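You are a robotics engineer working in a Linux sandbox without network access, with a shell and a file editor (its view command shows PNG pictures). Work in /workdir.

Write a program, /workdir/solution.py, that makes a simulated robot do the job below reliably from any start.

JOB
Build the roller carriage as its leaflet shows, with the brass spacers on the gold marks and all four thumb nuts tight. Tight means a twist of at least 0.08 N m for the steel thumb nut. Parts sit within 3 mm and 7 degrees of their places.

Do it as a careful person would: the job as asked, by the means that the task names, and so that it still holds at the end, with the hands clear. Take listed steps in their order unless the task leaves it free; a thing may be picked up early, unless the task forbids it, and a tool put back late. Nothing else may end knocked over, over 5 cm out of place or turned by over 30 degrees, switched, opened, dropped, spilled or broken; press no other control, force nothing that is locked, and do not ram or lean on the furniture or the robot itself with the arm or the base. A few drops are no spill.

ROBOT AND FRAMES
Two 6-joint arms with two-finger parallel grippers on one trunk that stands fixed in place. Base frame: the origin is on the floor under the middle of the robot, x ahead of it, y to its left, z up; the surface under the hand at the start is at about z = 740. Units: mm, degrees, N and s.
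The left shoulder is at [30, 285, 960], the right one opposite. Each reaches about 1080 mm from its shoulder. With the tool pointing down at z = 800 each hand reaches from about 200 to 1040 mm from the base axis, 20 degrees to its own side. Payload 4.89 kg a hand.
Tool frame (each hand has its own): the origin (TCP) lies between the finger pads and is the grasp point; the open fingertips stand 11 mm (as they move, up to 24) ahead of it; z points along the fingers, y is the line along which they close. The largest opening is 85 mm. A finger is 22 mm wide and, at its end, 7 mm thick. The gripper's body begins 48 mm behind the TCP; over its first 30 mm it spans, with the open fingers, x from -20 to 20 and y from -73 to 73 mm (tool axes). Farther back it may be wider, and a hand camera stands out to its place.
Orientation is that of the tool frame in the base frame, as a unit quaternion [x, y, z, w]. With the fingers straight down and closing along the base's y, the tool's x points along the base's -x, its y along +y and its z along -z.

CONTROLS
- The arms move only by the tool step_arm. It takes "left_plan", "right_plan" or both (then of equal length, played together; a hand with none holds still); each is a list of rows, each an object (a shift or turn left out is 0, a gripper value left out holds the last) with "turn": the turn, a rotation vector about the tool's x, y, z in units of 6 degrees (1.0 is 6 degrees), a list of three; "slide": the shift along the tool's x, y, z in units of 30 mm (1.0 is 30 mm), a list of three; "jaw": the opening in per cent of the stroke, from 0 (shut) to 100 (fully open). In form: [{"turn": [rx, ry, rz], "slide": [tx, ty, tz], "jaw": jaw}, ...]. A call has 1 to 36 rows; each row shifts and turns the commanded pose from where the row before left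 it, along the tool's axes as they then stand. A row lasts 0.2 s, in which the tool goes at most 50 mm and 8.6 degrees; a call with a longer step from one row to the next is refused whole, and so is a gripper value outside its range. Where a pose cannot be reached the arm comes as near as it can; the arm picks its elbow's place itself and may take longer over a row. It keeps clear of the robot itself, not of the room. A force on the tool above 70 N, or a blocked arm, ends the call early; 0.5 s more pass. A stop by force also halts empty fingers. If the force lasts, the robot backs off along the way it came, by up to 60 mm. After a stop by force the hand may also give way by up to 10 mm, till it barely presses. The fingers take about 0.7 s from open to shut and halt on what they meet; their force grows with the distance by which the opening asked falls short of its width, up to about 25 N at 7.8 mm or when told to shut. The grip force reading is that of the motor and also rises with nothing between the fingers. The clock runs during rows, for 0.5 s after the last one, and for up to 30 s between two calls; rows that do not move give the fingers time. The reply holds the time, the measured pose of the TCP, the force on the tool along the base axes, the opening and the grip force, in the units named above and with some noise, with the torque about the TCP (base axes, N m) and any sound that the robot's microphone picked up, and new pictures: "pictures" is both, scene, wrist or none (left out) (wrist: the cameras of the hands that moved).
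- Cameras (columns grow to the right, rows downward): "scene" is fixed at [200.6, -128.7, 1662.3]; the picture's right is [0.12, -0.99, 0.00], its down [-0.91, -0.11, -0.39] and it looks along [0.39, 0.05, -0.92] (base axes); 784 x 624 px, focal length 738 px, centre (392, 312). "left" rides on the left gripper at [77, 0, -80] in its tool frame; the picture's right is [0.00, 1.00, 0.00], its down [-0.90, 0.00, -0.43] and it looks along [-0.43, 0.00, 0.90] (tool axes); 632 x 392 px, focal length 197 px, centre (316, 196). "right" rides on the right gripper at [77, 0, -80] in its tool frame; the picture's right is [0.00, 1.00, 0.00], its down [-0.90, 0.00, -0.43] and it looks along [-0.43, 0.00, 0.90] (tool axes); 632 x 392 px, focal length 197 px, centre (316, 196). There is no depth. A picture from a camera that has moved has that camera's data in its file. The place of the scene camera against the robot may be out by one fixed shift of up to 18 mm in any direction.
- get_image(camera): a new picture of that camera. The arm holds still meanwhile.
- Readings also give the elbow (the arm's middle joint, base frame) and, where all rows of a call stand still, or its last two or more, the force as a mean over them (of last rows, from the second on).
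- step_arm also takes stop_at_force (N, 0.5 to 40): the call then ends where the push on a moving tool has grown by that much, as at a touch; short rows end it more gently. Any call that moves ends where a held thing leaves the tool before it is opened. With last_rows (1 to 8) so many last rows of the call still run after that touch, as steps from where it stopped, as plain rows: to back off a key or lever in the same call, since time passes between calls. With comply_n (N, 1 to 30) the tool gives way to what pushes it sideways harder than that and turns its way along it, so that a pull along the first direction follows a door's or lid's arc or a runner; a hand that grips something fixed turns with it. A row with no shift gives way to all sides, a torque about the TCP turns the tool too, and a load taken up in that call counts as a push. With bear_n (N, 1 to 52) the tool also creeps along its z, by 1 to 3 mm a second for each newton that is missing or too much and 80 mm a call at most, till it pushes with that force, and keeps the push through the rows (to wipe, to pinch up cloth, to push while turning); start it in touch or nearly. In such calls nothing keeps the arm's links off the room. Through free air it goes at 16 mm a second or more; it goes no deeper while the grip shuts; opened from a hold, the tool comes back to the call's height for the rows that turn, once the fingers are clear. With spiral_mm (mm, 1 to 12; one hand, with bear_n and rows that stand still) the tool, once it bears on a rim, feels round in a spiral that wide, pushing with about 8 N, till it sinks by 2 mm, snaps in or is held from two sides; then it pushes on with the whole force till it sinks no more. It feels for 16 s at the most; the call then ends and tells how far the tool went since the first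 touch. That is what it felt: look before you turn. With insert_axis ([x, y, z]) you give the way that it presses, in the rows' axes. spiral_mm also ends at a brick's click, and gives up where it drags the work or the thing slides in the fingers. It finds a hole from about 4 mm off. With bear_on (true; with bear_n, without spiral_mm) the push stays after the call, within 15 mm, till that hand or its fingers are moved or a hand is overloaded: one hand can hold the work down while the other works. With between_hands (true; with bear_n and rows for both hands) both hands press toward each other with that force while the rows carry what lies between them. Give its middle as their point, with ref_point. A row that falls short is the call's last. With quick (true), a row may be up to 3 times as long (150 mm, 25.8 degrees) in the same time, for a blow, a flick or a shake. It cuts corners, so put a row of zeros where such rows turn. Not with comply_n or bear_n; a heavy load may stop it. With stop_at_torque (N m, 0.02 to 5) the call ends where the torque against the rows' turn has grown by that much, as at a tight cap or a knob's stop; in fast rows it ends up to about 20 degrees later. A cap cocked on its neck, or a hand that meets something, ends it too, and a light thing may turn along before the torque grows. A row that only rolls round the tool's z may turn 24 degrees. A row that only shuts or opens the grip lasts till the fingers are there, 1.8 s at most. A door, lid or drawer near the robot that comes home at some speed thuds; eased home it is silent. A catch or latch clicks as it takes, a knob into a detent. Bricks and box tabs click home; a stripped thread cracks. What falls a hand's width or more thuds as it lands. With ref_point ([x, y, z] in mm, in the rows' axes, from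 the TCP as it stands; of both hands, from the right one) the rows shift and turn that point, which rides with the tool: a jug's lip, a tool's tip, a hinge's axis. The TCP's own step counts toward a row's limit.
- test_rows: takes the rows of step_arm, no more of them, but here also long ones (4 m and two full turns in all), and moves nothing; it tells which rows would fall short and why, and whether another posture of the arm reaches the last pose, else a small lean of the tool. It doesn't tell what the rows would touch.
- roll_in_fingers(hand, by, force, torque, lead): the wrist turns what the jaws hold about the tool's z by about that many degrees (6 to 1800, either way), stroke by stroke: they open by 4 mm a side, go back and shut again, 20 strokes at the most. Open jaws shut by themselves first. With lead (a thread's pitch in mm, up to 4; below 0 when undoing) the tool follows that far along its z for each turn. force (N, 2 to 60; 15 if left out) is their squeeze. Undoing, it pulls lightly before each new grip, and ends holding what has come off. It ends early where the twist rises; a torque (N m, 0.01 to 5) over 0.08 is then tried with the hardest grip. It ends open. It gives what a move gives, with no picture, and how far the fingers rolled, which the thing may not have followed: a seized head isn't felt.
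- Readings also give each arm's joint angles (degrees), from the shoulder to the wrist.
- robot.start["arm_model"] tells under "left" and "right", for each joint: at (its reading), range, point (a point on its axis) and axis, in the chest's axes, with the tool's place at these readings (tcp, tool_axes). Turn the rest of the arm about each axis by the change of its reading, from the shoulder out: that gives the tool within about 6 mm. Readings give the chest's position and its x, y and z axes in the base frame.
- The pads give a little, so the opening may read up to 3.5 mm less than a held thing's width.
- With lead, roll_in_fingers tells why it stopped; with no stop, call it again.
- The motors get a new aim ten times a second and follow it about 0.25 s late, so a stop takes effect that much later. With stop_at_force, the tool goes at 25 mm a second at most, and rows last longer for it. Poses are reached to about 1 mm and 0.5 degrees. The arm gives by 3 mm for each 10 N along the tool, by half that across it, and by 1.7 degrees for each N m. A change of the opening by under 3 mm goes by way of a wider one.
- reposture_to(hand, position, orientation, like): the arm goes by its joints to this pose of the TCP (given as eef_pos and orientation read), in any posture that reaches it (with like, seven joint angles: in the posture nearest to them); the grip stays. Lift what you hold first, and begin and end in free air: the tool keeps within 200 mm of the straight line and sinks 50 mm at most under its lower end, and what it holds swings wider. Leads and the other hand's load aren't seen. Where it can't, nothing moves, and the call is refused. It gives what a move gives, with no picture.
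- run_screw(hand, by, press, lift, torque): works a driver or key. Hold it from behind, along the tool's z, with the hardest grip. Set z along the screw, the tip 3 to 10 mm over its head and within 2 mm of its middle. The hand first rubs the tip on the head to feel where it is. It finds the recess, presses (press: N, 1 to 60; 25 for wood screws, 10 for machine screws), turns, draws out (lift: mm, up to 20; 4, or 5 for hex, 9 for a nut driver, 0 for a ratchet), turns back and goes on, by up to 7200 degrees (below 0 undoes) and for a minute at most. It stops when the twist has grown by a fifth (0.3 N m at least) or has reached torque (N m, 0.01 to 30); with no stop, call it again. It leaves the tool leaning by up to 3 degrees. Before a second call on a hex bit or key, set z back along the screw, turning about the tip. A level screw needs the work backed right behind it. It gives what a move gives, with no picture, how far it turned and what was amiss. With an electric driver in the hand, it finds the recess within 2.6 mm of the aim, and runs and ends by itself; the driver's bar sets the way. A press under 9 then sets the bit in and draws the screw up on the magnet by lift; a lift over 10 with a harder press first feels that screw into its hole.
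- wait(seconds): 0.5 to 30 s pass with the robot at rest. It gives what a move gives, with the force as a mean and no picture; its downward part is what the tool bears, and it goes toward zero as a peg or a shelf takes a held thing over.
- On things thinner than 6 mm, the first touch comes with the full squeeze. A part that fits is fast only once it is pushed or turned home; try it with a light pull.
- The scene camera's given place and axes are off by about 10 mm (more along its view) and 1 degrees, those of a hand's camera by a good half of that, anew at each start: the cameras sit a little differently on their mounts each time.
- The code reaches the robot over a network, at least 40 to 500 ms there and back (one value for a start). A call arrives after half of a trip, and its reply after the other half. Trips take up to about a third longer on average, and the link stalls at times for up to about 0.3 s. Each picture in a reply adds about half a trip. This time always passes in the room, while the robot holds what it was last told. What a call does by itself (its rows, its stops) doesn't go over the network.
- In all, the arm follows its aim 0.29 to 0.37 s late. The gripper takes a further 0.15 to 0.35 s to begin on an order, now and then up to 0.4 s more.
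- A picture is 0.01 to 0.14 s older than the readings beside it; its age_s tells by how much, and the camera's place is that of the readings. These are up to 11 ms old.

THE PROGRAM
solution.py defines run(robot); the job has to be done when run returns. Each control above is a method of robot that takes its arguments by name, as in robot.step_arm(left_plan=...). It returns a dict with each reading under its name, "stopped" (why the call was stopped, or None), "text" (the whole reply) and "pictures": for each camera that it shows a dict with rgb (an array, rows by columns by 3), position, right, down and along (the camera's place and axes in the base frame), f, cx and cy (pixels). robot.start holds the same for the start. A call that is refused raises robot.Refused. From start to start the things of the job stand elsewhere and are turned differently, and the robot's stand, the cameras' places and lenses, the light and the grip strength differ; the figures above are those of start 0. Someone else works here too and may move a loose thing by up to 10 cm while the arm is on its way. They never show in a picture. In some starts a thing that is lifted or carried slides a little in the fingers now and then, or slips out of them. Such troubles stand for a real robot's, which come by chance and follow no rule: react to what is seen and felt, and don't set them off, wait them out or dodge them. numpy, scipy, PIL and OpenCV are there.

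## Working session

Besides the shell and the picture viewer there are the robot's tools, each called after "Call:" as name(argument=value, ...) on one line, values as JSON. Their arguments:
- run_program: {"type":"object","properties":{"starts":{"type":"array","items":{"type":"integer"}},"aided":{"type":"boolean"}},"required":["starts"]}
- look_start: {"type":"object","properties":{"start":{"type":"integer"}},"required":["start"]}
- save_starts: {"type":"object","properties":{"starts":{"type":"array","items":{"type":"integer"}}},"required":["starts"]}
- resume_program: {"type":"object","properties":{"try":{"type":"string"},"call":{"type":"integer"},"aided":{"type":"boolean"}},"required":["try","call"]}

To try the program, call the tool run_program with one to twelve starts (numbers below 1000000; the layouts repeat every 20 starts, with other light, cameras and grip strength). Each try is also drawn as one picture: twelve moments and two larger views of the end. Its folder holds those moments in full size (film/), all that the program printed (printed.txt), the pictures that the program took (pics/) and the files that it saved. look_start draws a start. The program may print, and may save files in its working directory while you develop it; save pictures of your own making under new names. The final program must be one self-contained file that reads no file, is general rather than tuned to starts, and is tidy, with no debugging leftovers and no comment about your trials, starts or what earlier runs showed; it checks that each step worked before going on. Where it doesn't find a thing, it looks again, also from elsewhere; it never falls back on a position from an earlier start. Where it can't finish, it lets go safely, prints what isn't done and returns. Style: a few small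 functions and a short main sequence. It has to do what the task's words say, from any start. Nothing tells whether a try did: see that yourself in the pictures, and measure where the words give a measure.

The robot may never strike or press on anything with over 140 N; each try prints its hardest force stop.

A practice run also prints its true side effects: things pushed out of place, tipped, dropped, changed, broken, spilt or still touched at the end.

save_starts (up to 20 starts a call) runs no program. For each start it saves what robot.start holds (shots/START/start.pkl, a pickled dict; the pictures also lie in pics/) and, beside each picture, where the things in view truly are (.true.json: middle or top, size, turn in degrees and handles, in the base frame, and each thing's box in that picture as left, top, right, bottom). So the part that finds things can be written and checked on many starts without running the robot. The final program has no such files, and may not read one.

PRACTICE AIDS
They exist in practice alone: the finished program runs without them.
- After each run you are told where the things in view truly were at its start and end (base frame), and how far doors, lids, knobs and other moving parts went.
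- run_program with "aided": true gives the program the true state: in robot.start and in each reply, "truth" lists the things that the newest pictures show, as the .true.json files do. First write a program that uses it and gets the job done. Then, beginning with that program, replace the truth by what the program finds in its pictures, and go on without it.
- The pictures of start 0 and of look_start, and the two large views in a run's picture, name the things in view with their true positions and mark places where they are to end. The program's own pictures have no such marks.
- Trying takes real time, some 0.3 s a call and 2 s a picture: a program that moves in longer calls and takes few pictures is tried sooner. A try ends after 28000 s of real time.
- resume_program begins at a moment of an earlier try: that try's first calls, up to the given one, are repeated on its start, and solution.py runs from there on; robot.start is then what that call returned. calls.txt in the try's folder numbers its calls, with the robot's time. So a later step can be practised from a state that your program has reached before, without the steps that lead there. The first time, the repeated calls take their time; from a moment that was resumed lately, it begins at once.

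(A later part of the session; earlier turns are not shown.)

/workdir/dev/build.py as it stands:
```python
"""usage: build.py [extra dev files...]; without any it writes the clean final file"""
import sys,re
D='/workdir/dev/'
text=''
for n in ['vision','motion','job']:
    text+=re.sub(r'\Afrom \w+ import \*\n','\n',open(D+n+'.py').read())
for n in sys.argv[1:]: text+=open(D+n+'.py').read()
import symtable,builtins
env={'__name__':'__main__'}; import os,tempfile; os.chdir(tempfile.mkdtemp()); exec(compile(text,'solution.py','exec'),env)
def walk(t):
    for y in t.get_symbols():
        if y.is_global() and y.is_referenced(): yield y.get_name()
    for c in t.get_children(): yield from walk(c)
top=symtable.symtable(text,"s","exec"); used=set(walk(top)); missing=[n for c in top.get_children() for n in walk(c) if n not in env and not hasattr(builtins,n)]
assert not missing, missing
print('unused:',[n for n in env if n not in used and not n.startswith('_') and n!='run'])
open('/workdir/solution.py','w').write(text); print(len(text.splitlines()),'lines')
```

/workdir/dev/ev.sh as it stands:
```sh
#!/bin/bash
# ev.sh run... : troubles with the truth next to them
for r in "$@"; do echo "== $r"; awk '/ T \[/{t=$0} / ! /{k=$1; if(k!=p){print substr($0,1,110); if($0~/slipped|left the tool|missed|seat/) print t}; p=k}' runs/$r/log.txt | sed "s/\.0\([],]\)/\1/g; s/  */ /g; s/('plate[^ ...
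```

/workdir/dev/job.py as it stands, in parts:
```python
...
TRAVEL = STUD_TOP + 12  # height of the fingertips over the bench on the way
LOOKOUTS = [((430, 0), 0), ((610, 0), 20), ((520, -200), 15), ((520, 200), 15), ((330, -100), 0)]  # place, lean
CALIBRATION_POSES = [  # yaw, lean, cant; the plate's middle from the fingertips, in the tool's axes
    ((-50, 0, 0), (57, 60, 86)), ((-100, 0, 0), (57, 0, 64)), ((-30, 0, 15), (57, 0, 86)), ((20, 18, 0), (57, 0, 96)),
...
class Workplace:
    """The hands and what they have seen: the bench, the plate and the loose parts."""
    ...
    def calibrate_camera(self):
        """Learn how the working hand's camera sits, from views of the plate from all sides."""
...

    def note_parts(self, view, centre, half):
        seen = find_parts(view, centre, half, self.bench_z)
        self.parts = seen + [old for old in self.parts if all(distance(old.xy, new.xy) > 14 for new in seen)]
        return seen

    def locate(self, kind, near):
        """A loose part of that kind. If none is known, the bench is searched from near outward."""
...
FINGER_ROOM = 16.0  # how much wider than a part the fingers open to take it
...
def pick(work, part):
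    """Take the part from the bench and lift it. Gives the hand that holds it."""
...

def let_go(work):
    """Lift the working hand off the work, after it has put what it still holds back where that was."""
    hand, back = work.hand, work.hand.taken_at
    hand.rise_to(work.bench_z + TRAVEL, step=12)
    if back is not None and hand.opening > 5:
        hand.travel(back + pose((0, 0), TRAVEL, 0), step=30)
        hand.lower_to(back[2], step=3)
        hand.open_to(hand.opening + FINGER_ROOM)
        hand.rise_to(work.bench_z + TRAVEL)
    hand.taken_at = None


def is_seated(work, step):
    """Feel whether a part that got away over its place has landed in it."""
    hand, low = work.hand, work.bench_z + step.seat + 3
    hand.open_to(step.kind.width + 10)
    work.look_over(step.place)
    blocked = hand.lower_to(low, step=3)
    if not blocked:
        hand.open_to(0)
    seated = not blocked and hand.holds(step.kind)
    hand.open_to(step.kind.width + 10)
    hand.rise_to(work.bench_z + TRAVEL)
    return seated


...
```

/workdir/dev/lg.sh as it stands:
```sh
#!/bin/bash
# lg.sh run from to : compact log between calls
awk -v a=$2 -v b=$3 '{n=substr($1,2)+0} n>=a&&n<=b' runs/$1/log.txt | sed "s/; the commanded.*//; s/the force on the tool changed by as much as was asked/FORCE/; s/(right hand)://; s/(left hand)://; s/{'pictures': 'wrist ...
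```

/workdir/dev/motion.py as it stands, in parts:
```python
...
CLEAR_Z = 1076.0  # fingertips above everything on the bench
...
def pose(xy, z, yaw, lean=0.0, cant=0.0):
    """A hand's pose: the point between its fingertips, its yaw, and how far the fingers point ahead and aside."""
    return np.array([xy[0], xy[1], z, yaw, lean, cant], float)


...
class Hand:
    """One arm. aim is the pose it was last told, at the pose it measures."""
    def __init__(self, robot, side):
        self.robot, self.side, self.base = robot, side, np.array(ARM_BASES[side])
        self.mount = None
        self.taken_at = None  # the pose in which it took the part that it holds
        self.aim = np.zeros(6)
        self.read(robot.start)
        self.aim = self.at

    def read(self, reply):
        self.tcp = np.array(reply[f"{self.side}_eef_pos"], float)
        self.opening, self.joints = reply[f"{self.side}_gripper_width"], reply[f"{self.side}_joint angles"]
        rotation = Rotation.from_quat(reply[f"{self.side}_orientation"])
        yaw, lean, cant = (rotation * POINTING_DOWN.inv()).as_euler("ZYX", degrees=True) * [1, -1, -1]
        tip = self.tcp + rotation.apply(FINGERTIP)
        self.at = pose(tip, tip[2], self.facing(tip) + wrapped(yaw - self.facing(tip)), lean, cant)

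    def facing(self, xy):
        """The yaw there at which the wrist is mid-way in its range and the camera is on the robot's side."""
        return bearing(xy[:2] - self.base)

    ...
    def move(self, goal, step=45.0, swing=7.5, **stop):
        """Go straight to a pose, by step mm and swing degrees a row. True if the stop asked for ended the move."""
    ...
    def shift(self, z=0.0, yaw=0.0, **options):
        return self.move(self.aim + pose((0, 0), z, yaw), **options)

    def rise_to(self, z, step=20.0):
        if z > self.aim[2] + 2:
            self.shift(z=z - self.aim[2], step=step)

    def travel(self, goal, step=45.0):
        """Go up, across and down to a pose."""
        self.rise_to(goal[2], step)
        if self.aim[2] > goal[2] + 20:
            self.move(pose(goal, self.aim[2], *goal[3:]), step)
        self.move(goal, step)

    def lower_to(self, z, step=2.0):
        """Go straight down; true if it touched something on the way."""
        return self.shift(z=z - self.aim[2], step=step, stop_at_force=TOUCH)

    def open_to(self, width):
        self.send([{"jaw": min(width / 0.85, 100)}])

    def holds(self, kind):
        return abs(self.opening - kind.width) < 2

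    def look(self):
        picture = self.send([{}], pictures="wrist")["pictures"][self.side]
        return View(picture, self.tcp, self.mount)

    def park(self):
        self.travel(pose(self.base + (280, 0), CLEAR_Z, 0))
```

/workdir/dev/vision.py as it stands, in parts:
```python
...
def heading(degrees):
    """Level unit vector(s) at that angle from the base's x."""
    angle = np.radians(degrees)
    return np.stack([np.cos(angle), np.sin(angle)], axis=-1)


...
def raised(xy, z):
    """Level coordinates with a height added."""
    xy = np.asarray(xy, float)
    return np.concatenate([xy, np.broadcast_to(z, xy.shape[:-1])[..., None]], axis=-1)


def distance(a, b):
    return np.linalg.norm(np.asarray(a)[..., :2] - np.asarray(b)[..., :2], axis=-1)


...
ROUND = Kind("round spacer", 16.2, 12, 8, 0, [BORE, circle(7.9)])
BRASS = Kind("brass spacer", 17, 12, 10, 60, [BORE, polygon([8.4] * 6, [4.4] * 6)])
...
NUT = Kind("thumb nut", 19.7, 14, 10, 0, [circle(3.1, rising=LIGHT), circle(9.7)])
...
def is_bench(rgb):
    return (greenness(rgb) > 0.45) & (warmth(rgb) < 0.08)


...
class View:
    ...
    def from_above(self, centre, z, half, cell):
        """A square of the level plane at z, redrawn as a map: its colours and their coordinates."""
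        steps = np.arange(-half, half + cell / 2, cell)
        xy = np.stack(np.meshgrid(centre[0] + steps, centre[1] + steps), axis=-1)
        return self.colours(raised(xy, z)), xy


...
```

Call:
run_program(starts=[10,14,15,17,19,22], aided=true)

```text
start 10: the program ran to its end; ended at 569 s after 307 calls; force stops 0; side effects: none; picture: runs/017_start10/film.png
truly, at the start (base frame, mm): black carriage plate middle [586.0, 6.0, 770.0], turned 158.0 degrees; round spacer middle [611.0, 167.0, 746.0], turned -152.0 degrees; white guide roller middle [388.0, -19.0, 746.0], turned 97.0 degrees; round spacer middle [687.0, 118.0, 746.0], turned -108.0 degrees; white guide roller middle [540.0, 150.0, 746.0], turned -2.0 degrees; brass spacer middle [797.0, -67.0, 746.0], turned -54.0 degrees; white guide roller middle [704.0, -36.0, 746.0], turned 31.0 degrees; brass spacer middle [270.0, 59.0, 746.0], turned -70.0 degrees; white guide roller middle [735.0, 34.0, 746.0], turned -143.0 degrees; orange bridge bar middle [446.0, 96.0, 744.0], turned 165.0 degrees; orange bridge bar middle [485.0, -122.0, 744.0], turned -138.0 degrees; steel thumb nut middle [566.0, 212.0, 747.0], turned -53.0 degrees; steel thumb nut middle [492.0, 254.0, 747.0], turned -66.0 degrees; steel thumb nut middle [664.0, -66.0, 747.0], turned -66.0 degrees; steel thumb nut middle [403.0, 141.0, 747.0], turned 134.0 degrees; roller carriage leaflet middle [747.0, 310.0, 873.0], turned -53.0 degrees
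truly, at the end (base frame, mm): black carriage plate middle [585.0, 6.0, 770.0], turned 158.0 degrees; round spacer middle [602.0, -44.0, 756.0], turned 137.0 degrees; white guide roller middle [539.0, -18.0, 768.0], turned -156.0 degrees; round spacer middle [632.0, 31.0, 756.0], turned -80.0 degrees; white guide roller middle [632.0, 30.0, 768.0], turned 16.0 degrees; brass spacer middle [569.0, 56.0, 756.0], turned -22.0 degrees; white guide roller middle [602.0, -44.0, 768.0], turned -31.0 degrees; white guide roller middle [569.0, 56.0, 768.0], turned -105.0 degrees; orange bridge bar middle [554.0, 19.0, 778.0], turned 158.0 degrees; orange bridge bar middle [617.0, -7.0, 778.0], turned -22.0 degrees; steel thumb nut middle [602.0, -44.0, 796.0], turned -125.0 degrees; steel thumb nut middle [569.0, 56.0, 796.0], turned -60.0 degrees; steel thumb nut middle [632.0, 31.0, 796.0], turned -29.0 degrees; steel thumb nut middle [539.0, -18.0, 796.0], turned -130.0 degrees
truly, parts that move: flat spares box inner wall turns from 90 (shut) to 0 (open) degrees: 0 at the start, 0 to 0 on the way, 0 at the end; flat spares box left front ear turns from 90 (shut) to 0 (open) degrees: -0 at the start, -0 to -0 on the way, -0 at the end
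Trying again: the fingers missed the thumb nut.
Trying again: the thumb nut isn't where it was.
calls 307 rt 779

start 14: the program ran to its end; ended at 579 s after 299 calls; force stops 0; side effects: none; picture: runs/017_start14/film.png
truly, at the start (base frame, mm): black carriage plate middle [567.0, -50.0, 770.0], turned 127.0 degrees; round spacer middle [661.0, 93.0, 746.0], turned -49.0 degrees; white guide roller middle [444.0, 5.0, 746.0], turned 129.0 degrees; round spacer middle [425.0, -138.0, 746.0], turned 153.0 degrees; white guide roller middle [382.0, -114.0, 746.0], turned -132.0 degrees; brass spacer middle [688.0, -145.0, 746.0], turned 134.0 degrees; white guide roller middle [731.0, -251.0, 746.0], turned 143.0 degrees; brass spacer middle [736.0, -31.0, 746.0], turned 0.0 degrees; white guide roller middle [601.0, -174.0, 746.0], turned 96.0 degrees; orange bridge bar middle [580.0, 110.0, 744.0], turned 55.0 degrees; orange bridge bar middle [498.0, -235.0, 744.0], turned -125.0 degrees; steel thumb nut middle [514.0, -181.0, 747.0], turned 130.0 degrees; steel thumb nut middle [484.0, -146.0, 747.0], turned -90.0 degrees; steel thumb nut middle [678.0, 11.0, 747.0], turned 109.0 degrees; steel thumb nut middle [766.0, -178.0, 747.0], turned 3.0 degrees; roller carriage leaflet middle [800.0, 150.0, 873.0], turned -48.0 degrees
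truly, at the end (base frame, mm): black carriage plate middle [566.0, -50.0, 770.0], turned 127.0 degrees; round spacer middle [619.0, -52.0, 756.0], turned -63.0 degrees; white guide roller middle [619.0, -52.0, 768.0], turned 116.0 degrees; round spacer middle [555.0, -101.0, 756.0], turned 61.0 degrees; white guide roller middle [514.0, -47.0, 768.0], turned -15.0 degrees; brass spacer middle [577.0, 1.0, 756.0], turned 128.0 degrees; white guide roller middle [555.0, -101.0, 768.0], turned 121.0 degrees; brass spacer middle [514.0, -47.0, 756.0], turned 97.0 degrees; white guide roller middle [578.0, 2.0, 768.0], turned 112.0 degrees; orange bridge bar middle [546.0, -22.0, 778.0], turned 127.0 degrees; orange bridge bar middle [587.0, -76.0, 778.0], turned -53.0 degrees; steel thumb nut middle [578.0, 2.0, 796.0], turned 138.0 degrees; steel thumb nut middle [619.0, -52.0, 796.0], turned -83.0 degrees; steel thumb nut middle [514.0, -47.0, 796.0], turned -155.0 degrees; steel thumb nut middle [555.0, -101.0, 796.0], turned -69.0 degrees
truly, parts that move: flat spares box right front ear turns from 90 (shut) to 0 (open) degrees: -0 at the start, -0 to -0 on the way, -0 at the end; flat spares box inner wall turns from 90 (shut) to 0 (open) degrees: 0 at the start, 0 to 0 on the way, 0 at the end; flat spares box left front ear turns from 90 (shut) to 0 (open) degrees: -0 at the start, -0 to -0 on the way, -0 at the end
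Trying again: stopped in row 4 (right hand): the held thing left the tool; the commanded pose is now the measured one.
calls 299 rt 764

start 15: the program ran to its end; ended at 445 s after 162 calls; force stops 0; side effects: none; picture: runs/017_start15/film.png
truly, at the start (base frame, mm): black carriage plate middle [446.0, 59.0, 770.0], turned -50.0 degrees; round spacer middle [672.0, 36.0, 746.0], turned -113.0 degrees; white guide roller middle [588.0, 9.0, 746.0], turned 34.0 degrees; round spacer middle [581.0, -77.0, 746.0], turned 14.0 degrees; white guide roller middle [369.0, 135.0, 746.0], turned -32.0 degrees; brass spacer middle [574.0, 156.0, 746.0], turned -168.0 degrees; white guide roller middle [645.0, -52.0, 746.0], turned 84.0 degrees; brass spacer middle [629.0, -135.0, 746.0], turned -129.0 degrees; white guide roller middle [701.0, -107.0, 746.0], turned -116.0 degrees; orange bridge bar middle [551.0, 286.0, 744.0], turned -83.0 degrees; orange bridge bar middle [841.0, -44.0, 744.0], turned 23.0 degrees; steel thumb nut middle [434.0, 204.0, 747.0], turned 18.0 degrees; steel thumb nut middle [609.0, 54.0, 747.0], turned 45.0 degrees; steel thumb nut middle [700.0, 98.0, 747.0], turned 66.0 degrees; steel thumb nut middle [702.0, -20.0, 747.0], turned 103.0 degrees; roller carriage leaflet middle [818.0, 279.0, 873.0], turned -51.0 degrees
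truly, at the end (base frame, mm): black carriage plate middle [446.0, 59.0, 770.0], turned -50.0 degrees; round spacer middle [394.0, 60.0, 756.0], turned -23.0 degrees; white guide roller middle [588.0, 9.0, 746.0], turned 34.0 degrees; round spacer middle [411.0, 41.0, 756.0], turned 174.0 degrees; white guide roller middle [369.0, 135.0, 746.0], turned -32.0 degrees; brass spacer middle [574.0, 156.0, 746.0], turned -168.0 degrees; white guide roller middle [645.0, -52.0, 746.0], turned 84.0 degrees; brass spacer middle [629.0, -135.0, 746.0], turned -129.0 degrees; white guide roller middle [701.0, -107.0, 746.0], turned -116.0 degrees; orange bridge bar middle [551.0, 286.0, 744.0], turned -83.0 degrees; orange bridge bar middle [841.0, -44.0, 744.0], turned 23.0 degrees; steel thumb nut middle [434.0, 204.0, 747.0], turned 18.0 degrees; steel thumb nut middle [609.0, 54.0, 747.0], turned 45.0 degrees; steel thumb nut middle [700.0, 98.0, 747.0], turned 66.0 degrees; steel thumb nut middle [702.0, -20.0, 747.0], turned 103.0 degrees
truly, parts that move: flat spares box inner wall turns from 90 (shut) to 0 (open) degrees: 0 at the start, 0 to 0 on the way, 0 at the end; flat spares box right front ear turns from 90 (shut) to 0 (open) degrees: -0 at the start, -0 to -0 on the way, -0 at the end; flat spares box left front ear turns from 90 (shut) to 0 (open) degrees: -0 at the start, -0 to -0 on the way, -0 at the end
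Trying again: the round spacer has slipped.
Stopped: no round spacer is to be seen. Not done: round spacer, brass spacer, brass spacer, guide roller, guide roller, guide roller, guide roller, bridge bar, bridge bar, thumb nut, thumb nut, thumb nut, thumb nut.
calls 162 rt 591

start 17: the program ran to its end; ended at 653 s after 340 calls; force stops 0; side effects: none; picture: runs/017_start17/film.png
truly, at the start (base frame, mm): black carriage plate middle [688.0, 61.0, 770.0], turned -147.0 degrees; round spacer middle [602.0, 125.0, 746.0], turned -104.0 degrees; white guide roller middle [589.0, 367.0, 746.0], turned 64.0 degrees; round spacer middle [575.0, 171.0, 746.0], turned 150.0 degrees; white guide roller middle [469.0, 186.0, 746.0], turned 28.0 degrees; brass spacer middle [546.0, 215.0, 746.0], turned -94.0 degrees; white guide roller middle [708.0, -110.0, 746.0], turned -99.0 degrees; brass spacer middle [808.0, -50.0, 746.0], turned 137.0 degrees; white guide roller middle [754.0, -37.0, 746.0], turned -165.0 degrees; orange bridge bar middle [607.0, -46.0, 744.0], turned -91.0 degrees; orange bridge bar middle [596.0, -158.0, 744.0], turned 59.0 degrees; steel thumb nut middle [765.0, 126.0, 747.0], turned 127.0 degrees; steel thumb nut middle [602.0, 252.0, 747.0], turned -75.0 degrees; steel thumb nut middle [461.0, 71.0, 747.0], turned -164.0 degrees; steel thumb nut middle [830.0, 40.0, 747.0], turned 68.0 degrees; flat spares box inner wall middle [791.0, -155.0, 741.0], turned to 0.0 degrees (shut 90.0, open 0.0)
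truly, at the end (base frame, mm): black carriage plate middle [687.0, 61.0, 770.0], turned -147.0 degrees; white guide roller middle [681.0, 9.0, 768.0], turned 7.0 degrees; white guide roller middle [637.0, 76.0, 768.0], turned 91.0 degrees; white guide roller middle [737.0, 46.0, 768.0], turned -97.0 degrees; white guide roller middle [693.0, 113.0, 768.0], turned -162.0 degrees; orange bridge bar middle [716.0, 80.0, 778.0], turned 33.0 degrees; orange bridge bar middle [659.0, 43.0, 778.0], turned -147.0 degrees; steel thumb nut middle [737.0, 46.0, 796.0], turned 103.0 degrees; steel thumb nut middle [694.0, 113.0, 796.0], turned -91.0 degrees; steel thumb nut middle [637.0, 76.0, 796.0], turned -92.0 degrees; steel thumb nut middle [681.0, 9.0, 796.0], turned 48.0 degrees
truly, parts that move: flat spares box inner wall turns from 90 (shut) to 0 (open) degrees: 0 at the start, 0 to 0 on the way, 0 at the end; flat spares box left front ear turns from 90 (shut) to 0 (open) degrees: -0 at the start, -0 to -0 on the way, -0 at the end; flat spares box right front ear turns from 90 (shut) to 0 (open) degrees: -0 at the start, -0 to -0 on the way, -0 at the end
Trying again: the brass spacer isn't where it was.
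Trying again: stopped in row 1 (left hand): the held thing left the tool; the commanded pose is now the measured one.
calls 340 rt 802

start 19: the program ran to its end; ended at 554 s after 295 calls; force stops 0; side effects: none; picture: runs/017_start19/film.png
truly, at the start (base frame, mm): black carriage plate middle [579.0, 1.0, 770.0], turned 131.0 degrees; round spacer middle [509.0, -287.0, 746.0], turned 26.0 degrees; white guide roller middle [361.0, -108.0, 746.0], turned 155.0 degrees; round spacer middle [730.0, -83.0, 746.0], turned -132.0 degrees; white guide roller middle [316.0, 12.0, 746.0], turned -174.0 degrees; brass spacer middle [698.0, -134.0, 746.0], turned 161.0 degrees; white guide roller middle [666.0, -65.0, 746.0], turned 139.0 degrees; brass spacer middle [768.0, -113.0, 746.0], turned -66.0 degrees; white guide roller middle [472.0, -123.0, 746.0], turned 73.0 degrees; orange bridge bar middle [383.0, -54.0, 744.0], turned -133.0 degrees; orange bridge bar middle [579.0, -184.0, 744.0], turned 51.0 degrees; steel thumb nut middle [451.0, 57.0, 747.0], turned -84.0 degrees; steel thumb nut middle [629.0, -142.0, 747.0], turned 81.0 degrees; steel thumb nut middle [475.0, 101.0, 747.0], turned -123.0 degrees; steel thumb nut middle [565.0, -241.0, 747.0], turned -56.0 degrees; roller carriage leaflet middle [781.0, 197.0, 873.0], turned -35.0 degrees
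truly, at the end (base frame, mm): black carriage plate middle [578.0, 1.0, 770.0], turned 131.0 degrees; round spacer middle [570.0, -51.0, 756.0], turned 18.0 degrees; white guide roller middle [586.0, 52.0, 768.0], turned 146.0 degrees; round spacer middle [630.0, 1.0, 756.0], turned -122.0 degrees; white guide roller middle [570.0, -51.0, 768.0], turned 78.0 degrees; brass spacer middle [525.0, 0.0, 756.0], turned -79.0 degrees; white guide roller middle [630.0, 1.0, 768.0], turned 150.0 degrees; brass spacer middle [586.0, 52.0, 756.0], turned -50.0 degrees; white guide roller middle [525.0, 0.0, 768.0], turned 164.0 degrees; orange bridge bar middle [600.0, -25.0, 778.0], turned 131.0 degrees; orange bridge bar middle [556.0, 26.0, 778.0], turned 131.0 degrees; steel thumb nut middle [525.0, 0.0, 796.0], turned -4.0 degrees; steel thumb nut middle [630.0, 1.0, 796.0], turned 91.0 degrees; steel thumb nut middle [586.0, 52.0, 796.0], turned -131.0 degrees; steel thumb nut middle [570.0, -51.0, 796.0], turned -125.0 degrees
truly, parts that move: flat spares box right front ear turns from 90 (shut) to 0 (open) degrees: -0 at the start, -0 to -0 on the way, -0 at the end; flat spares box inner wall turns from 90 (shut) to 0 (open) degrees: 0 at the start, 0 to 0 on the way, 0 at the end; flat spares box left front ear turns from 90 (shut) to 0 (open) degrees: -0 at the start, -0 to -0 on the way, -0 at the end
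Trying again: the guide roller isn't where it was.
calls 295 rt 753

start 22: the program ran to its end; ended at 556 s after 302 calls; force stops 0; side effects: none; picture: runs/017_start22/film.png
truly, at the start (base frame, mm): black carriage plate middle [630.0, 73.0, 770.0], turned -142.0 degrees; round spacer middle [517.0, -57.0, 746.0], turned 43.0 degrees; white guide roller middle [721.0, 129.0, 746.0], turned 125.0 degrees; round spacer middle [494.0, 89.0, 746.0], turned -109.0 degrees; white guide roller middle [659.0, -120.0, 746.0], turned -84.0 degrees; brass spacer middle [711.0, -35.0, 746.0], turned 125.0 degrees; white guide roller middle [537.0, -106.0, 746.0], turned 54.0 degrees; brass spacer middle [752.0, -156.0, 746.0], turned 46.0 degrees; white guide roller middle [823.0, -76.0, 746.0], turned -39.0 degrees; orange bridge bar middle [558.0, 145.0, 744.0], turned 132.0 degrees; orange bridge bar middle [774.0, 34.0, 744.0], turned -180.0 degrees; steel thumb nut middle [494.0, 169.0, 747.0], turned -114.0 degrees; steel thumb nut middle [740.0, 205.0, 747.0], turned -17.0 degrees; steel thumb nut middle [538.0, -25.0, 747.0], turned -5.0 degrees; steel thumb nut middle [685.0, 167.0, 747.0], turned 66.0 degrees; flat spares box inner wall middle [826.0, -190.0, 741.0], turned to 0.0 degrees (shut 90.0, open 0.0)
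truly, at the end (base frame, mm): black carriage plate middle [629.0, 73.0, 770.0], turned -143.0 degrees; white guide roller middle [626.0, 20.0, 768.0], turned 32.0 degrees; white guide roller middle [632.0, 125.0, 768.0], turned -77.0 degrees; white guide roller middle [681.0, 61.0, 768.0], turned 61.0 degrees; white guide roller middle [578.0, 84.0, 768.0], turned 98.0 degrees; orange bridge bar middle [602.0, 53.0, 778.0], turned -143.0 degrees; orange bridge bar middle [657.0, 94.0, 778.0], turned -143.0 degrees; steel thumb nut middle [578.0, 84.0, 796.0], turned -38.0 degrees; steel thumb nut middle [626.0, 20.0, 796.0], turned -49.0 degrees; steel thumb nut middle [681.0, 61.0, 796.0], turned -8.0 degrees; steel thumb nut middle [633.0, 125.0, 796.0], turned 113.0 degrees
truly, parts that move: flat spares box inner wall turns from 90 (shut) to 0 (open) degrees: 0 at the start, 0 to 0 on the way, 0 at the end
calls 302 rt 731
```

```bash
cd /workdir; dev/ev.sh 017_start{10,14,15,17,19}; grep -h "NEW" runs/017_*/log.txt | sed 's/  */ /g' | cut -c1-170 | head; dev/lg.sh 017_start15 52 60 200
```

```text
== 017_start10
[284 528s rt720] ! pick Trouble('the fingers missed the thumb nut')
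[280 520s rt714] T [('nut', [403, 141, 747], 134, 0)]
[288 533s rt726] ! look_at Trouble("the thumb nut isn't where it was")
== 017_start14
[187 371s rt454] ! pick Trouble('stopped in row 4 (right hand): the held thing left the tool; the commanded 
[187 371s rt454] T [('bar', [579, 109, 744], 60, 0)]
== 017_start15
[42 77s rt97] ! held_part Trouble('the round spacer has slipped')
[42 77s rt97] T [('space', [405, 51, 756], 108, 0)]
[133 327s rt418] ! locate Trouble('no round spacer is to be seen')
[160 436s rt585] ! locate Trouble('no round spacer is to be seen')
== 017_start17
[69 123s rt155] ! look_at Trouble("the brass spacer isn't where it was")
[317 612s rt751] ! check_plate Trouble('stopped in row 1 (left hand): the held thing left the tool; the com
[317 612s rt751] T [('nut', [829, 43, 747], 73, 0)]
== 017_start19
[115 233s rt308] ! look_at Trouble("the guide roller isn't where it was")
[52 95s rt114] . r 10r at [359.57 40.37 877.15 56.86 8.27 -0.35] F [0.4, 0.3, -0.9] Mz -0.01 w 26.9 g 0.0 j7 -15.2 
[53 96s rt116] . r 1r PIC at [359.54 40.21 877.04 56.96 8.12 -0.29] F [-0.2, -0.3, -0.1] Mz -0.03 w 26.9 g 0.1 j7 -15.2 
[53 96s rt116] T [('plate', [446, 59, 770], -50, 0)]
[54 102s rt125] . r 2r at [400.1 119.69 876.72 57.92 7.74 0.22] F [-0.5, 0.5, 0.2] Mz 0.03 w 26.9 g 0.1 j7 -12.7 
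[55 103s rt127] . r 1r PIC at [400.26 119.68 876.43 57.92 8. 0.23] F [0.5, 0.1, -0.2] Mz 0.01 w 26.9 g 0.1 j7 -12.7 
[55 103s rt127] T [('plate', [446, 59, 770], -50, 0)]
[56 110s rt137] . r 3r at [519.98 160.32 876.44 51.67 8.05 -0.31] F [0.7, -0.5, -0.3] Mz 0.01 w 26.9 g 0.0 j7 -11.1 
[57 111s rt139] . r 1r PIC at [520.07 159.96 876.45 51.68 8.25 -0.21] F [0.1, -0.8, -0.3] Mz -0.02 w 26.9 g 0.0 j7 -11.1 
[57 111s rt139] T [('plate', [446, 59, 770], -50, 0)]
[57 111s rt145] < locate <round spacer [671.29 35.41] yaw -0.0 sup 0.87 gr [-0.02 0.14]> 
[57 111s rt145] > pick [ <round spacer [671.29 35.41] yaw -0.0 sup 0.87 gr [-0.02 0.14]>]
[58 117s rt149] . r jaw32 at [520.07 159.96 876.45 51.68 8.25 -0.21] F [0.4, 0.5, 0.4] Mz -0.03 w 32.8 g 0.0 j7 -11.1 
[59 119s rt151] . r 5r at [671.42 35.97 876.3 40.13 -0.03 -0.25] F [-0.7, 0, -0.2] Mz 0.03 w 32.8 g 0.2 j7 -13.5 
[60 120s rt152] . r 2r at [671.65 35.62 812.7 40.13 0.11 0.04] F [-1.1, -0.3, 0.8] Mz -0.02 w 32.8 g 0.0 j7 -13.5 
```

```bash
cd /workdir; dev/lg.sh 017_start15 39 42 200 | grep -v "<\|>"; dev/lg.sh 017_start10 280 288 150 | grep -v ">" | sed 's/ F \[[^]]*\]//; s/ j7 [-0-9.]*//'; cat > dev/t13.py <<'E'
import re,glob,numpy as np,ast
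# in-hand offsets: truth minus fingertips, at the lift, and before the descent; and insertion effort
for f in sorted(glob.glob('/workdir/runs/01[267]_*/log.txt')):
    L=open(f).read().split('\n'); out=[]; eff=[]; at=None; off=[]; inside=False
    for l in L:
        m=re.search(r' at \[([^\]]*)\].* w ([\d.]+)',l)
        if m: at=np.array(m[1].split(),float); w=float(m[2])
        if '> pick' in l: off=[]
        if ' T [' in l and at[2]>805 and w>10:
            for t in ast.literal_eval(l[l.index(' T [')+3:]):
                if abs(t[1][2]-at[2]-5)<9 and 'plate' not in t[0]:
                    d=np.array(t[1])-at[:3]; a=np.radians(at[3]); off.append((round(d[0]*np.cos(a)+d[1]*np.sin(a)),round(d[2]),t[3]))
        if '> slide_on' in l:
            eff.append(''); inside=True
            if off and (max(abs(o[0]) for o in off)>2 or max(abs(o[1]-4.5) for o in off)>2 or max(o[2]%180 for o in off)>1): out.append((l.split()[0][1:],l.split('@')[0].split()[-1],off))
        if '< slide_on' in l or '! slide' in l: inside=False
        if inside and 'stop_at_force' in l: eff[-1]+='.'
        if inside and 'spiral' in l: eff[-1]+='S'
    print(f.split('/')[-2],' '.join(eff)); 
    for o in out: print('    ',str(o).replace(' ',''))
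E
python3 dev/t13.py
```

```text
[39 71s rt89] . r 4r at [579.96 -77.03 813.7 30.16 0.08 0.14] F [0.5, 0, 0] Mz -0.01 w 15.5 g 23.8 j7 -9.2 
[39 71s rt89] T [('space', [580, -77, 818], 14, 0)]
[40 75s rt95] . r 14r at [393.52 58.74 813.3 129.69 0.05 0.1 ] F [0.5, -0.6, -0.3] Mz 0.03 w 0.0 g 19.6 j7 -87.8 
[40 75s rt95] T [('space', [405, 51, 756], 108, 0)]
[41 75s rt95] . settle [-0.4 -0.62 -0. -0.19 0.05 0.1 ] [-0.66 -0.65 -0.1 -0.29 0.1 -0.05]
[42 77s rt97] . r 1r PIC at [393.26 58.82 813.2 129.59 0.1 -0.05] F [-0.1, -0.6, 0.5] Mz 0.04 w 0.0 g 19.4 j7 -87.8 
[42 77s rt97] T [('space', [405, 51, 756], 108, 0)]
[42 77s rt97] ! held_part Trouble('the round spacer has slipped')
[42 77s rt97] ! line_up Trouble('the round spacer has slipped')
[280 520s rt714] . r 1r PIC at [403.96 141.28 771.1 60. -0.1 -0.06] Mz -0.04 w 35.1 g 0.0 
[280 520s rt714] T [('nut', [403, 141, 747], 134, 0)]
[281 523s rt716] . r 3r at [403.12 141.15 762. 60. -0.2 -0.11] Mz 0.0 w 35.1 g 0.1 
[282 525s rt718] . r 8r {force': 5.0} at [402.82 140.95 742.2 60. -0.2 -0.11] Mz -0.02 w 35.1 g 0.1 
[283 526s rt719] . r jaw0 at [402.82 140.95 742.2 60. -0.2 -0.11] Mz 0.02 w 0.0 g 28.1 
[284 528s rt720] . r jaw16 at [402.82 140.95 742.2 60. -0.2 -0.11] Mz 0.01 w 16.1 g 0.0 
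[284 528s rt720] ! pick Trouble('the fingers missed the thumb nut')
[285 530s rt721] . r 6r at [402.96 141.68 812.6 60. -0.1 -0.06] Mz 0.01 w 16.1 g 0.0 
[286 531s rt723] . r jaw36 at [402.96 141.68 812.5 60. -0.1 -0.06] Mz -0.03 w 36.3 g 0.0 
[287 532s rt724] . r 1r at [402.96 141.68 812.4 60. -0.1 -0.06] Mz 0.02 w 36.3 g 0.0 
[288 533s rt725] . r 1r PIC at [402.96 141.68 812.4 60. -0.1 -0.06] Mz 0.01 w 36.3 g 0.1 
[288 533s rt725] T [('plate', [585, 6, 770], 158, 0)]
[288 533s rt726] ! look_at Trouble("the thumb nut isn't where it was")
[288 533s rt726] ! pick Trouble("the thumb nut isn't where it was")
012_start11 ....S. ....S... .. .. .... .. .. .. ....S.......... .. ..... ... ... ..
     ('144','spacer',[(-1,-1,0),(-1,-1,0),(0,-1,0),(0,0,0)])
012_start8 .. ... ..... ..... ....S. ....S. .. .. ....S. .. ... ... .... . ....S.
     ('175','roller',[(3,7,0),(3,7,1),(3,7,1),(2,7,1)])
     ('280','nut',[(0,6,0),(0,7,0),(0,6,0),(1,6,0)])
     ('340','nut',[(-2,6,1),(-2,6,0),(-3,6,0),(-2,6,0)])
     ('476','nut',[(3,6,180),(3,5,180),(3,6,180),(3,5,180),(4,6,180),(4,6,180),(4,6,180),(3,6,180),(4,6,180)])
     ('539','nut',[(1,6,180),(1,7,180),(1,7,180),(1,7,180)])
016_start25 . .... . . . . .. . .
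     ('47','spacer',[(2,3,0),(2,3,1),(3,2,0),(3,3,0)])
     ('191','bar',[(0,2,0),(0,2,0),(0,3,0),(0,3,0)])
016_start7 . . . . . . . . ....S ....S. . . ....S .
     ('220','bar',[(1,0,0),(1,1,0),(1,1,0),(1,1,0)])
     ('244','bar',[(0,3,0),(0,0,0),(0,0,0),(0,0,0),(0,0,0),(0,0,0),(0,0,0)])
     ('304','nut',[(1,6,1),(0,9,0),(0,9,0),(1,9,0)])
017_start10 . . . ... . .. . . .. . . . .. .
     ('199','bar',[(0,3,0),(0,2,0),(0,2,0),(0,2,0)])
     ('218','bar',[(-1,3,0),(0,2,0),(-1,2,0),(0,2,0)])
017_start14 .. . . .. . . . . .. . . . . .
     ('226','bar',[(0,3,0),(-1,2,0),(0,3,0),(-1,3,0)])
017_start15 ..
017_start17 . . . . . . . .. . . . . .. .
     ('202','roller',[(-3,6,0),(-3,6,0),(-3,6,0),(-3,7,0)])
     ('224','bar',[(-3,4,0),(-3,5,1),(-4,5,1),(-3,5,1)])
     ('298','nut',[(-3,2,1),(-2,2,0),(-3,3,0),(-2,2,0),(-3,2,0)])
     ('335','nut',[(-1,3,0),(-1,2,1),(0,3,1),(0,3,1)])
017_start19 . . . . . . ....S . . . . . . .
     ('164','roller',[(-1,5,0),(-1,2,0),(-1,2,0),(0,2,0),(0,2,0)])
     ('205','bar',[(-1,3,0),(0,2,0),(0,2,0),(0,3,0)])
     ('222','bar',[(0,1,0),(1,2,0),(1,1,0),(1,2,0)])
017_start22 . . . . . . . . . .... . . . .
     ('185','bar',[(0,2,0),(0,2,0),(0,3,0),(1,2,0)])
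```

```bash
cd /workdir
python3 - <<'E'
p='dev/job.py'; s=open(p).read()
s=s.replace('''    def note_parts(self''','''    def free_spot(self):
        """A bare spot close to the robot, with no plate in the way of a hand that leans to either side."""
        self.hand.travel(pose(NEAR_SIDE + (50, 0), self.bench_z + 180, 0, -8), step=30)
        rgb, xy = self.hand.look().from_above(NEAR_SIDE, self.bench_z, 200, 2)
        room = 2 * ndimage.distance_transform_edt(np.pad(is_bench(rgb), 1))[1:-1, 1:-1]
        crowded = (abs(xy - self.plate.xy) < (130, 240)).all(2) | (xy[..., 0] > NEAR_SIDE[0] + 130)
        return xy.reshape(-1, 2)[(room.clip(0, 65) - distance(xy, NEAR_SIDE) / 20 - 100 * crowded).argmax()]

    def note_parts(self''')
s=s.replace('''CALIBRATION_POSES = [''','''NEAR_SIDE = np.array([390.0, 0.0])
CALIBRATION_POSES = [''')
old=s[s.index("def let_go("):s.index("def is_seated(")]
new='''def set_down(work):
    """Put what the hand holds on a free spot of the bench."""
    hand = work.hand
    hand.travel(pose(work.free_spot(), hand.taken_at[2] + 25, hand.own_side, hand.taken_at[4]), step=30)
    hand.lower_to(work.bench_z + 2)
    hand.open_to(hand.opening + FINGER_ROOM)
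    hand.taken_at = None


def tip_over(work, times):
    """Give the part between the open fingers quarter turns: take it leaning one way, let it go leaning the other."""
    hand, xy, yaw = work.hand, work.hand.aim[:2], work.hand.aim[3]
    for _ in range(times):
        hand.move(pose(xy + 5 * heading(yaw), work.bench_z + 14, yaw, 30))
        hand.lower_to(work.bench_z + 7.5, step=1.5)
        hand.open_to(0)
        hand.shift(z=12, step=6)
        hand.move(pose(xy, hand.aim[2], yaw, -60), swing=5)
        hand.lower_to(work.bench_z + 11, step=1.5)
        hand.open_to(hand.opening + FINGER_ROOM + 8)
        xy = xy - 3 * heading(yaw)
    hand.move(pose(xy, work.bench_z + 2 * TRAVEL, yaw))


def let_go(work):
    """Lift the working hand off the work, and put down what it still holds."""
    hand = work.hand
    hand.rise_to(work.bench_z + TRAVEL, step=12)
    if hand.taken_at is not None and hand.opening > 5:
        set_down(work)
        hand.rise_to(work.bench_z + TRAVEL)
    hand.taken_at = None


'''
s=s.replace(old,new)
open(p,'w').write(s)
p='dev/motion.py'; s=open(p).read()
s=s.replace("""        self.mount = None
""","""        self.own_side = 90 * np.sign(self.base[1])  # as a yaw
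        self.mount = None
""")
open(p,'w').write(s)
E
cat > dev/x_tip.py <<'E'

def _job(robot):
    work = Workplace(robot)
    for hand in reversed(work.hands): hand.rise_to(CLEAR_Z)
    work.hands[1].park(); work.calibrate_camera()
    rng = np.random.default_rng(int(work.plate.xy[0]))
    for kind, times in [(NUT, 2), (ROUND, 1), (BRASS, 1), (NUT, 1), (ROUND, 1), (BRASS, 1), (NUT, 3)]:
        try:
            hand = pick(work, work.locate(kind, NEAR_SIDE)); set_down(work); xy = hand.aim[:2]
            tip_over(work, times)
            _S['step'] = (kind.name, xy, times)
            hand.open_to(36)
            hand.travel(pose(xy + rng.uniform(-50, 50, 2), work.bench_z + 136, hand.facing(xy), 8)); hand.look()
            t = min((t for t in _S['truth'] if kind.name in t['name']), key=lambda t: distance(t['centre'], xy))
            print(kind.name, times, xy, np.round(t['centre'] - raised(xy, 740.)), t['yaw'], t['tilt']); xy = np.array(t['centre'][:2])
            y0 = hand.facing(xy) + rng.uniform(-40, 40)
            for yaw, off, z in [(y0 - 90, 0, 72), (y0, 77, 72), (y0, 0, 72), (y0 + 90, 0, 72)]:
                hand.travel(pose(xy + off * heading(yaw), work.bench_z + z, yaw)); hand.look()
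        except Trouble as e: print(e); let_go(work)
_run = _job
E
python3 dev/build.py hooks x_tip
```

```text
unused: []
940 lines
```

Call:
run_program(starts=[15,7], aided=true)

```text
start 15: the program ran to its end; ended at 575 s after 282 calls; force stops 0; side effects: rc nut1 on the floor; picture: runs/018_start15/film.png
truly, at the start (base frame, mm): black carriage plate middle [446.0, 59.0, 770.0], turned -50.0 degrees; round spacer middle [672.0, 36.0, 746.0], turned -113.0 degrees; white guide roller middle [588.0, 9.0, 746.0], turned 34.0 degrees; round spacer middle [581.0, -77.0, 746.0], turned 14.0 degrees; white guide roller middle [369.0, 135.0, 746.0], turned -32.0 degrees; brass spacer middle [574.0, 156.0, 746.0], turned -168.0 degrees; white guide roller middle [645.0, -52.0, 746.0], turned 84.0 degrees; brass spacer middle [629.0, -135.0, 746.0], turned -129.0 degrees; white guide roller middle [701.0, -107.0, 746.0], turned -116.0 degrees; orange bridge bar middle [551.0, 286.0, 744.0], turned -83.0 degrees; orange bridge bar middle [841.0, -44.0, 744.0], turned 23.0 degrees; steel thumb nut middle [434.0, 204.0, 747.0], turned 18.0 degrees; steel thumb nut middle [609.0, 54.0, 747.0], turned 45.0 degrees; steel thumb nut middle [700.0, 98.0, 747.0], turned 66.0 degrees; steel thumb nut middle [702.0, -20.0, 747.0], turned 103.0 degrees; roller carriage leaflet middle [818.0, 279.0, 873.0], turned -51.0 degrees
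truly, at the end (base frame, mm): black carriage plate middle [446.0, 59.0, 770.0], turned -50.0 degrees; round spacer middle [314.0, 114.0, 746.0], turned 116.0 degrees; white guide roller middle [588.0, 9.0, 746.0], turned 34.0 degrees; round spacer middle [325.0, 85.0, 748.0], turned -179.0 degrees; white guide roller middle [369.0, 135.0, 746.0], turned -32.0 degrees; brass spacer middle [289.0, 53.0, 746.0], turned -78.0 degrees; white guide roller middle [645.0, -52.0, 746.0], turned 84.0 degrees; brass spacer middle [329.0, 56.0, 746.0], turned 120.0 degrees; white guide roller middle [701.0, -107.0, 746.0], turned -116.0 degrees; orange bridge bar middle [551.0, 286.0, 744.0], turned -83.0 degrees; orange bridge bar middle [841.0, -44.0, 744.0], turned 23.0 degrees; steel thumb nut middle [434.0, 204.0, 747.0], turned 18.0 degrees; steel thumb nut middle [-1225.0, -1669.0, 10.0], turned -171.0 degrees; steel thumb nut middle [289.0, 86.0, 750.0], turned 0.0 degrees; steel thumb nut middle [314.0, 24.0, 750.0], turned -80.0 degrees
truly, parts that move: flat spares box inner wall turns from 90 (shut) to 0 (open) degrees: 0 at the start, 0 to 0 on the way, 0 at the end
thumb nut 2 [316.  84.] [118. 120.   7.] 18.0 0
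round spacer 1 [316.  84.] [3. 1. 8.] -179.0 90
stopped in row 2 (right hand): the held thing left the tool; the commanded pose is now the measured one
thumb nut 1 [284.  84.] [-2.  0. 10.] 0.0 90
stopped in row 3 (right hand): the held thing left the tool; the commanded pose is now the measured one
brass spacer 1 [290.  66.] [ -1. -14.   6.] -78.0 180
thumb nut 3 [316.  36.] [ -2. -12.  10.] -80.0 90
calls 282 rt 613

start 7: the program ran to its end; ended at 574 s after 270 calls; force stops 0; side effects: none; picture: runs/018_start7/film.png
truly, at the start (base frame, mm): black carriage plate middle [628.0, 17.0, 770.0], turned -35.0 degrees; round spacer middle [582.0, 210.0, 746.0], turned 82.0 degrees; white guide roller middle [519.0, -80.0, 746.0], turned -76.0 degrees; round spacer middle [487.0, -119.0, 746.0], turned -146.0 degrees; white guide roller middle [377.0, -83.0, 746.0], turned -44.0 degrees; brass spacer middle [467.0, -59.0, 746.0], turned 129.0 degrees; white guide roller middle [532.0, -147.0, 746.0], turned -48.0 degrees; brass spacer middle [808.0, -194.0, 746.0], turned 19.0 degrees; white guide roller middle [742.0, -68.0, 746.0], turned -14.0 degrees; orange bridge bar middle [405.0, 18.0, 744.0], turned 98.0 degrees; orange bridge bar middle [700.0, -284.0, 744.0], turned -63.0 degrees; steel thumb nut middle [738.0, -150.0, 747.0], turned -113.0 degrees; steel thumb nut middle [537.0, 130.0, 747.0], turned -52.0 degrees; steel thumb nut middle [797.0, -20.0, 747.0], turned -124.0 degrees; steel thumb nut middle [677.0, 158.0, 747.0], turned 89.0 degrees; roller carriage leaflet middle [873.0, 164.0, 873.0], turned -42.0 degrees
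truly, at the end (base frame, mm): black carriage plate middle [628.0, 17.0, 770.0], turned -35.0 degrees; round spacer middle [555.0, 156.0, 746.0], turned 108.0 degrees; white guide roller middle [519.0, -80.0, 746.0], turned -76.0 degrees; round spacer middle [519.0, -126.0, 748.0], turned 0.0 degrees; white guide roller middle [377.0, -83.0, 746.0], turned -44.0 degrees; brass spacer middle [451.0, -46.0, 748.0], turned 0.0 degrees; white guide roller middle [532.0, -147.0, 746.0], turned -48.0 degrees; brass spacer middle [808.0, -194.0, 746.0], turned 19.0 degrees; white guide roller middle [742.0, -68.0, 746.0], turned -14.0 degrees; orange bridge bar middle [405.0, 18.0, 744.0], turned 98.0 degrees; orange bridge bar middle [700.0, -284.0, 744.0], turned -63.0 degrees; steel thumb nut middle [738.0, -150.0, 747.0], turned -113.0 degrees; steel thumb nut middle [486.0, 97.0, 750.0], turned -1.0 degrees; steel thumb nut middle [797.0, -20.0, 747.0], turned -124.0 degrees; steel thumb nut middle [437.0, -87.0, 750.0], turned 0.0 degrees; flat spares box inner wall middle [791.0, -296.0, 741.0], turned to 0.0 degrees (shut 90.0, open 0.0)
truly, parts that move: flat spares box inner wall turns from 90 (shut) to 0 (open) degrees: 0 at the start, 0 to 0 on the way, 0 at the end
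thumb nut 2 [488.  94.] [-3.  0.  7.] -165.0 180
round spacer 1 [ 468. -128.] [1. 2. 8.] 0.0 90
brass spacer 1 [448. -52.] [3. 6. 8.] 0.0 90
thumb nut 1 [488.  94.] [-2.  3. 10.] -1.0 90
stopped in row 2 (right hand): the held thing left the tool; the commanded pose is now the measured one
the brass spacer isn't where it was
thumb nut 3 [436. -96.] [ 1.  9. 10.] 0.0 90
calls 270 rt 647
```

```bash
cd /workdir && dev/ev.sh 018_start15 018_start7 | cut -c1-170; dev/lg.sh 018_start15 41 66 150 | sed 's/ F \[[^]]*\]//; s/ j7 [-0-9.]*//; s/ Mz [-0-9.]*//; s/ [0-9]*s rt[0-9]*//' | grep -v "plate\|NEW" | awk '/ T /{printf " %s", substr($0,index($0,"T")); next} {printf "\n%s",$0}'
```

```text
== 018_start15
== 018_start7
[219 463s rt525] ! look_at Trouble("the brass spacer isn't where it was")

[41] . r 4r at [608.38 53.75 813.4 39.99 0.04 -0.11] w 20.0 g 23.3  T [('nut', [609, 54, 819], 46, 1)]
[41] < pick right 
[42] . r 4r at [608.68 53.55 919.3 39.99 0.04 -0.11] w 19.7 g 24.1  T [('nut', [609, 54, 925], 46, 1)]
[43] . r 6r at [439.1 -0.35 919.93 0.11 -7.91 0.11] w 0.0 g 18.9 heard: thud T [('nut', [406, -113, 725], -19, 69)]
[44] . r 1r PIC at [438.85 -0.45 919.74 0.11 -8.02 0.11] w 0.0 g 19.6 row 1 the held thing left the tool T [('nut', [23, -978, 57], 137, 85)]
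[45] . r 13r at [315.77 83.9 919.9 -90.16 -0. -0.16] w 0.0 g 19.3 heard: thud T [('nut', [-885, -1614, 10], 9, 90)]
[46] . r 6r at [316.17 83.7 766.8 -90. -0. -0.16] w 0.0 g 19.8  T [('nut', [-1140, -1655, 10], 9, 90)]
[47] . r 13r {force': 5.0} at [316.4 84.33 742.2 -90. -0.08 -0.24] w 0.0 g 19.6  T [('nut', [-1225, -1669, 10], -171, 90)]
[48] . r jaw16 at [316.4 84.33 742.2 -90. -0.08 -0.24] w 16.1 g 0.1 
[49] . r 5r at [316.1 78.43 753.7 -90.07 29.92 -0.27] w 16.1 g 0.0 
[50] . r 5r {force': 5.0} at [316.42 79.13 747.2 -90.2 29.92 -0.14] w 16.1 g 0.1 
[51] . r jaw0 at [316.42 79.03 747.1 -90.2 29.92 -0.14] w 0.2 g 19.0 
[52] . r 3r at [316.12 79.23 759.5 -90.2 29.92 -0.14] w 0.2 g 19.5 
[53] . r 19r at [316.26 84.54 759.43 -90.2 -59.8 0.02] w 0.2 g 19.3 
[54] . r 6r {force': 5.0} at [316.29 84.56 750.85 -90.12 -59.87 -0.12] w 0.2 g 19.2 
[55] . r jaw24 at [316.22 84.57 750.87 -90.14 -59.91 0.08] w 24.0 g 0.0 
[56] . r 13r at [315.85 82.7 754.62 -90.23 30. -0.23] w 24.0 g 0.1 
[57] . r 5r {force': 5.0} at [316.25 83.4 747.52 -90.23 30. -0.23] w 24.0 g 0.1 
[58] . r jaw0 at [316.25 83.3 747.52 -90.23 30. -0.23] w 0.0 g 19.1 
[59] . r 3r at [316.27 83.24 759.49 -90.34 29.9 -0.34] w 0.0 g 19.5 
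[60] . r 19r at [316.44 88.4 759.62 -89.7 -60.05 -0.36] w 0.0 g 19.5 
[61] . r 6r {force': 5.0} at [316.36 88.6 751.43 -89.84 -60.09 -0.28] w 0.0 g 19.4 
[62] . r jaw24 at [316.36 88.6 751.43 -89.84 -60.09 -0.28] w 24.0 g 0.1 
[63] . r 9r at [316.2 91.17 884. -89.92 -0.16 -0. ] w 24.0 g 0.1 
[64] . r jaw36 at [316.3 91.17 884. -89.92 -0.16 -0. ] w 35.6 g 0.1 
[65] . r 21r at [339.98 108.59 876.33 63.1 7.99 -0.08] w 35.6 g 0.1 
[66] . r 1r PIC at [339.98 108.69 876.43 62.95 7.98 -0.09] w 35.6 g 0.0 
```

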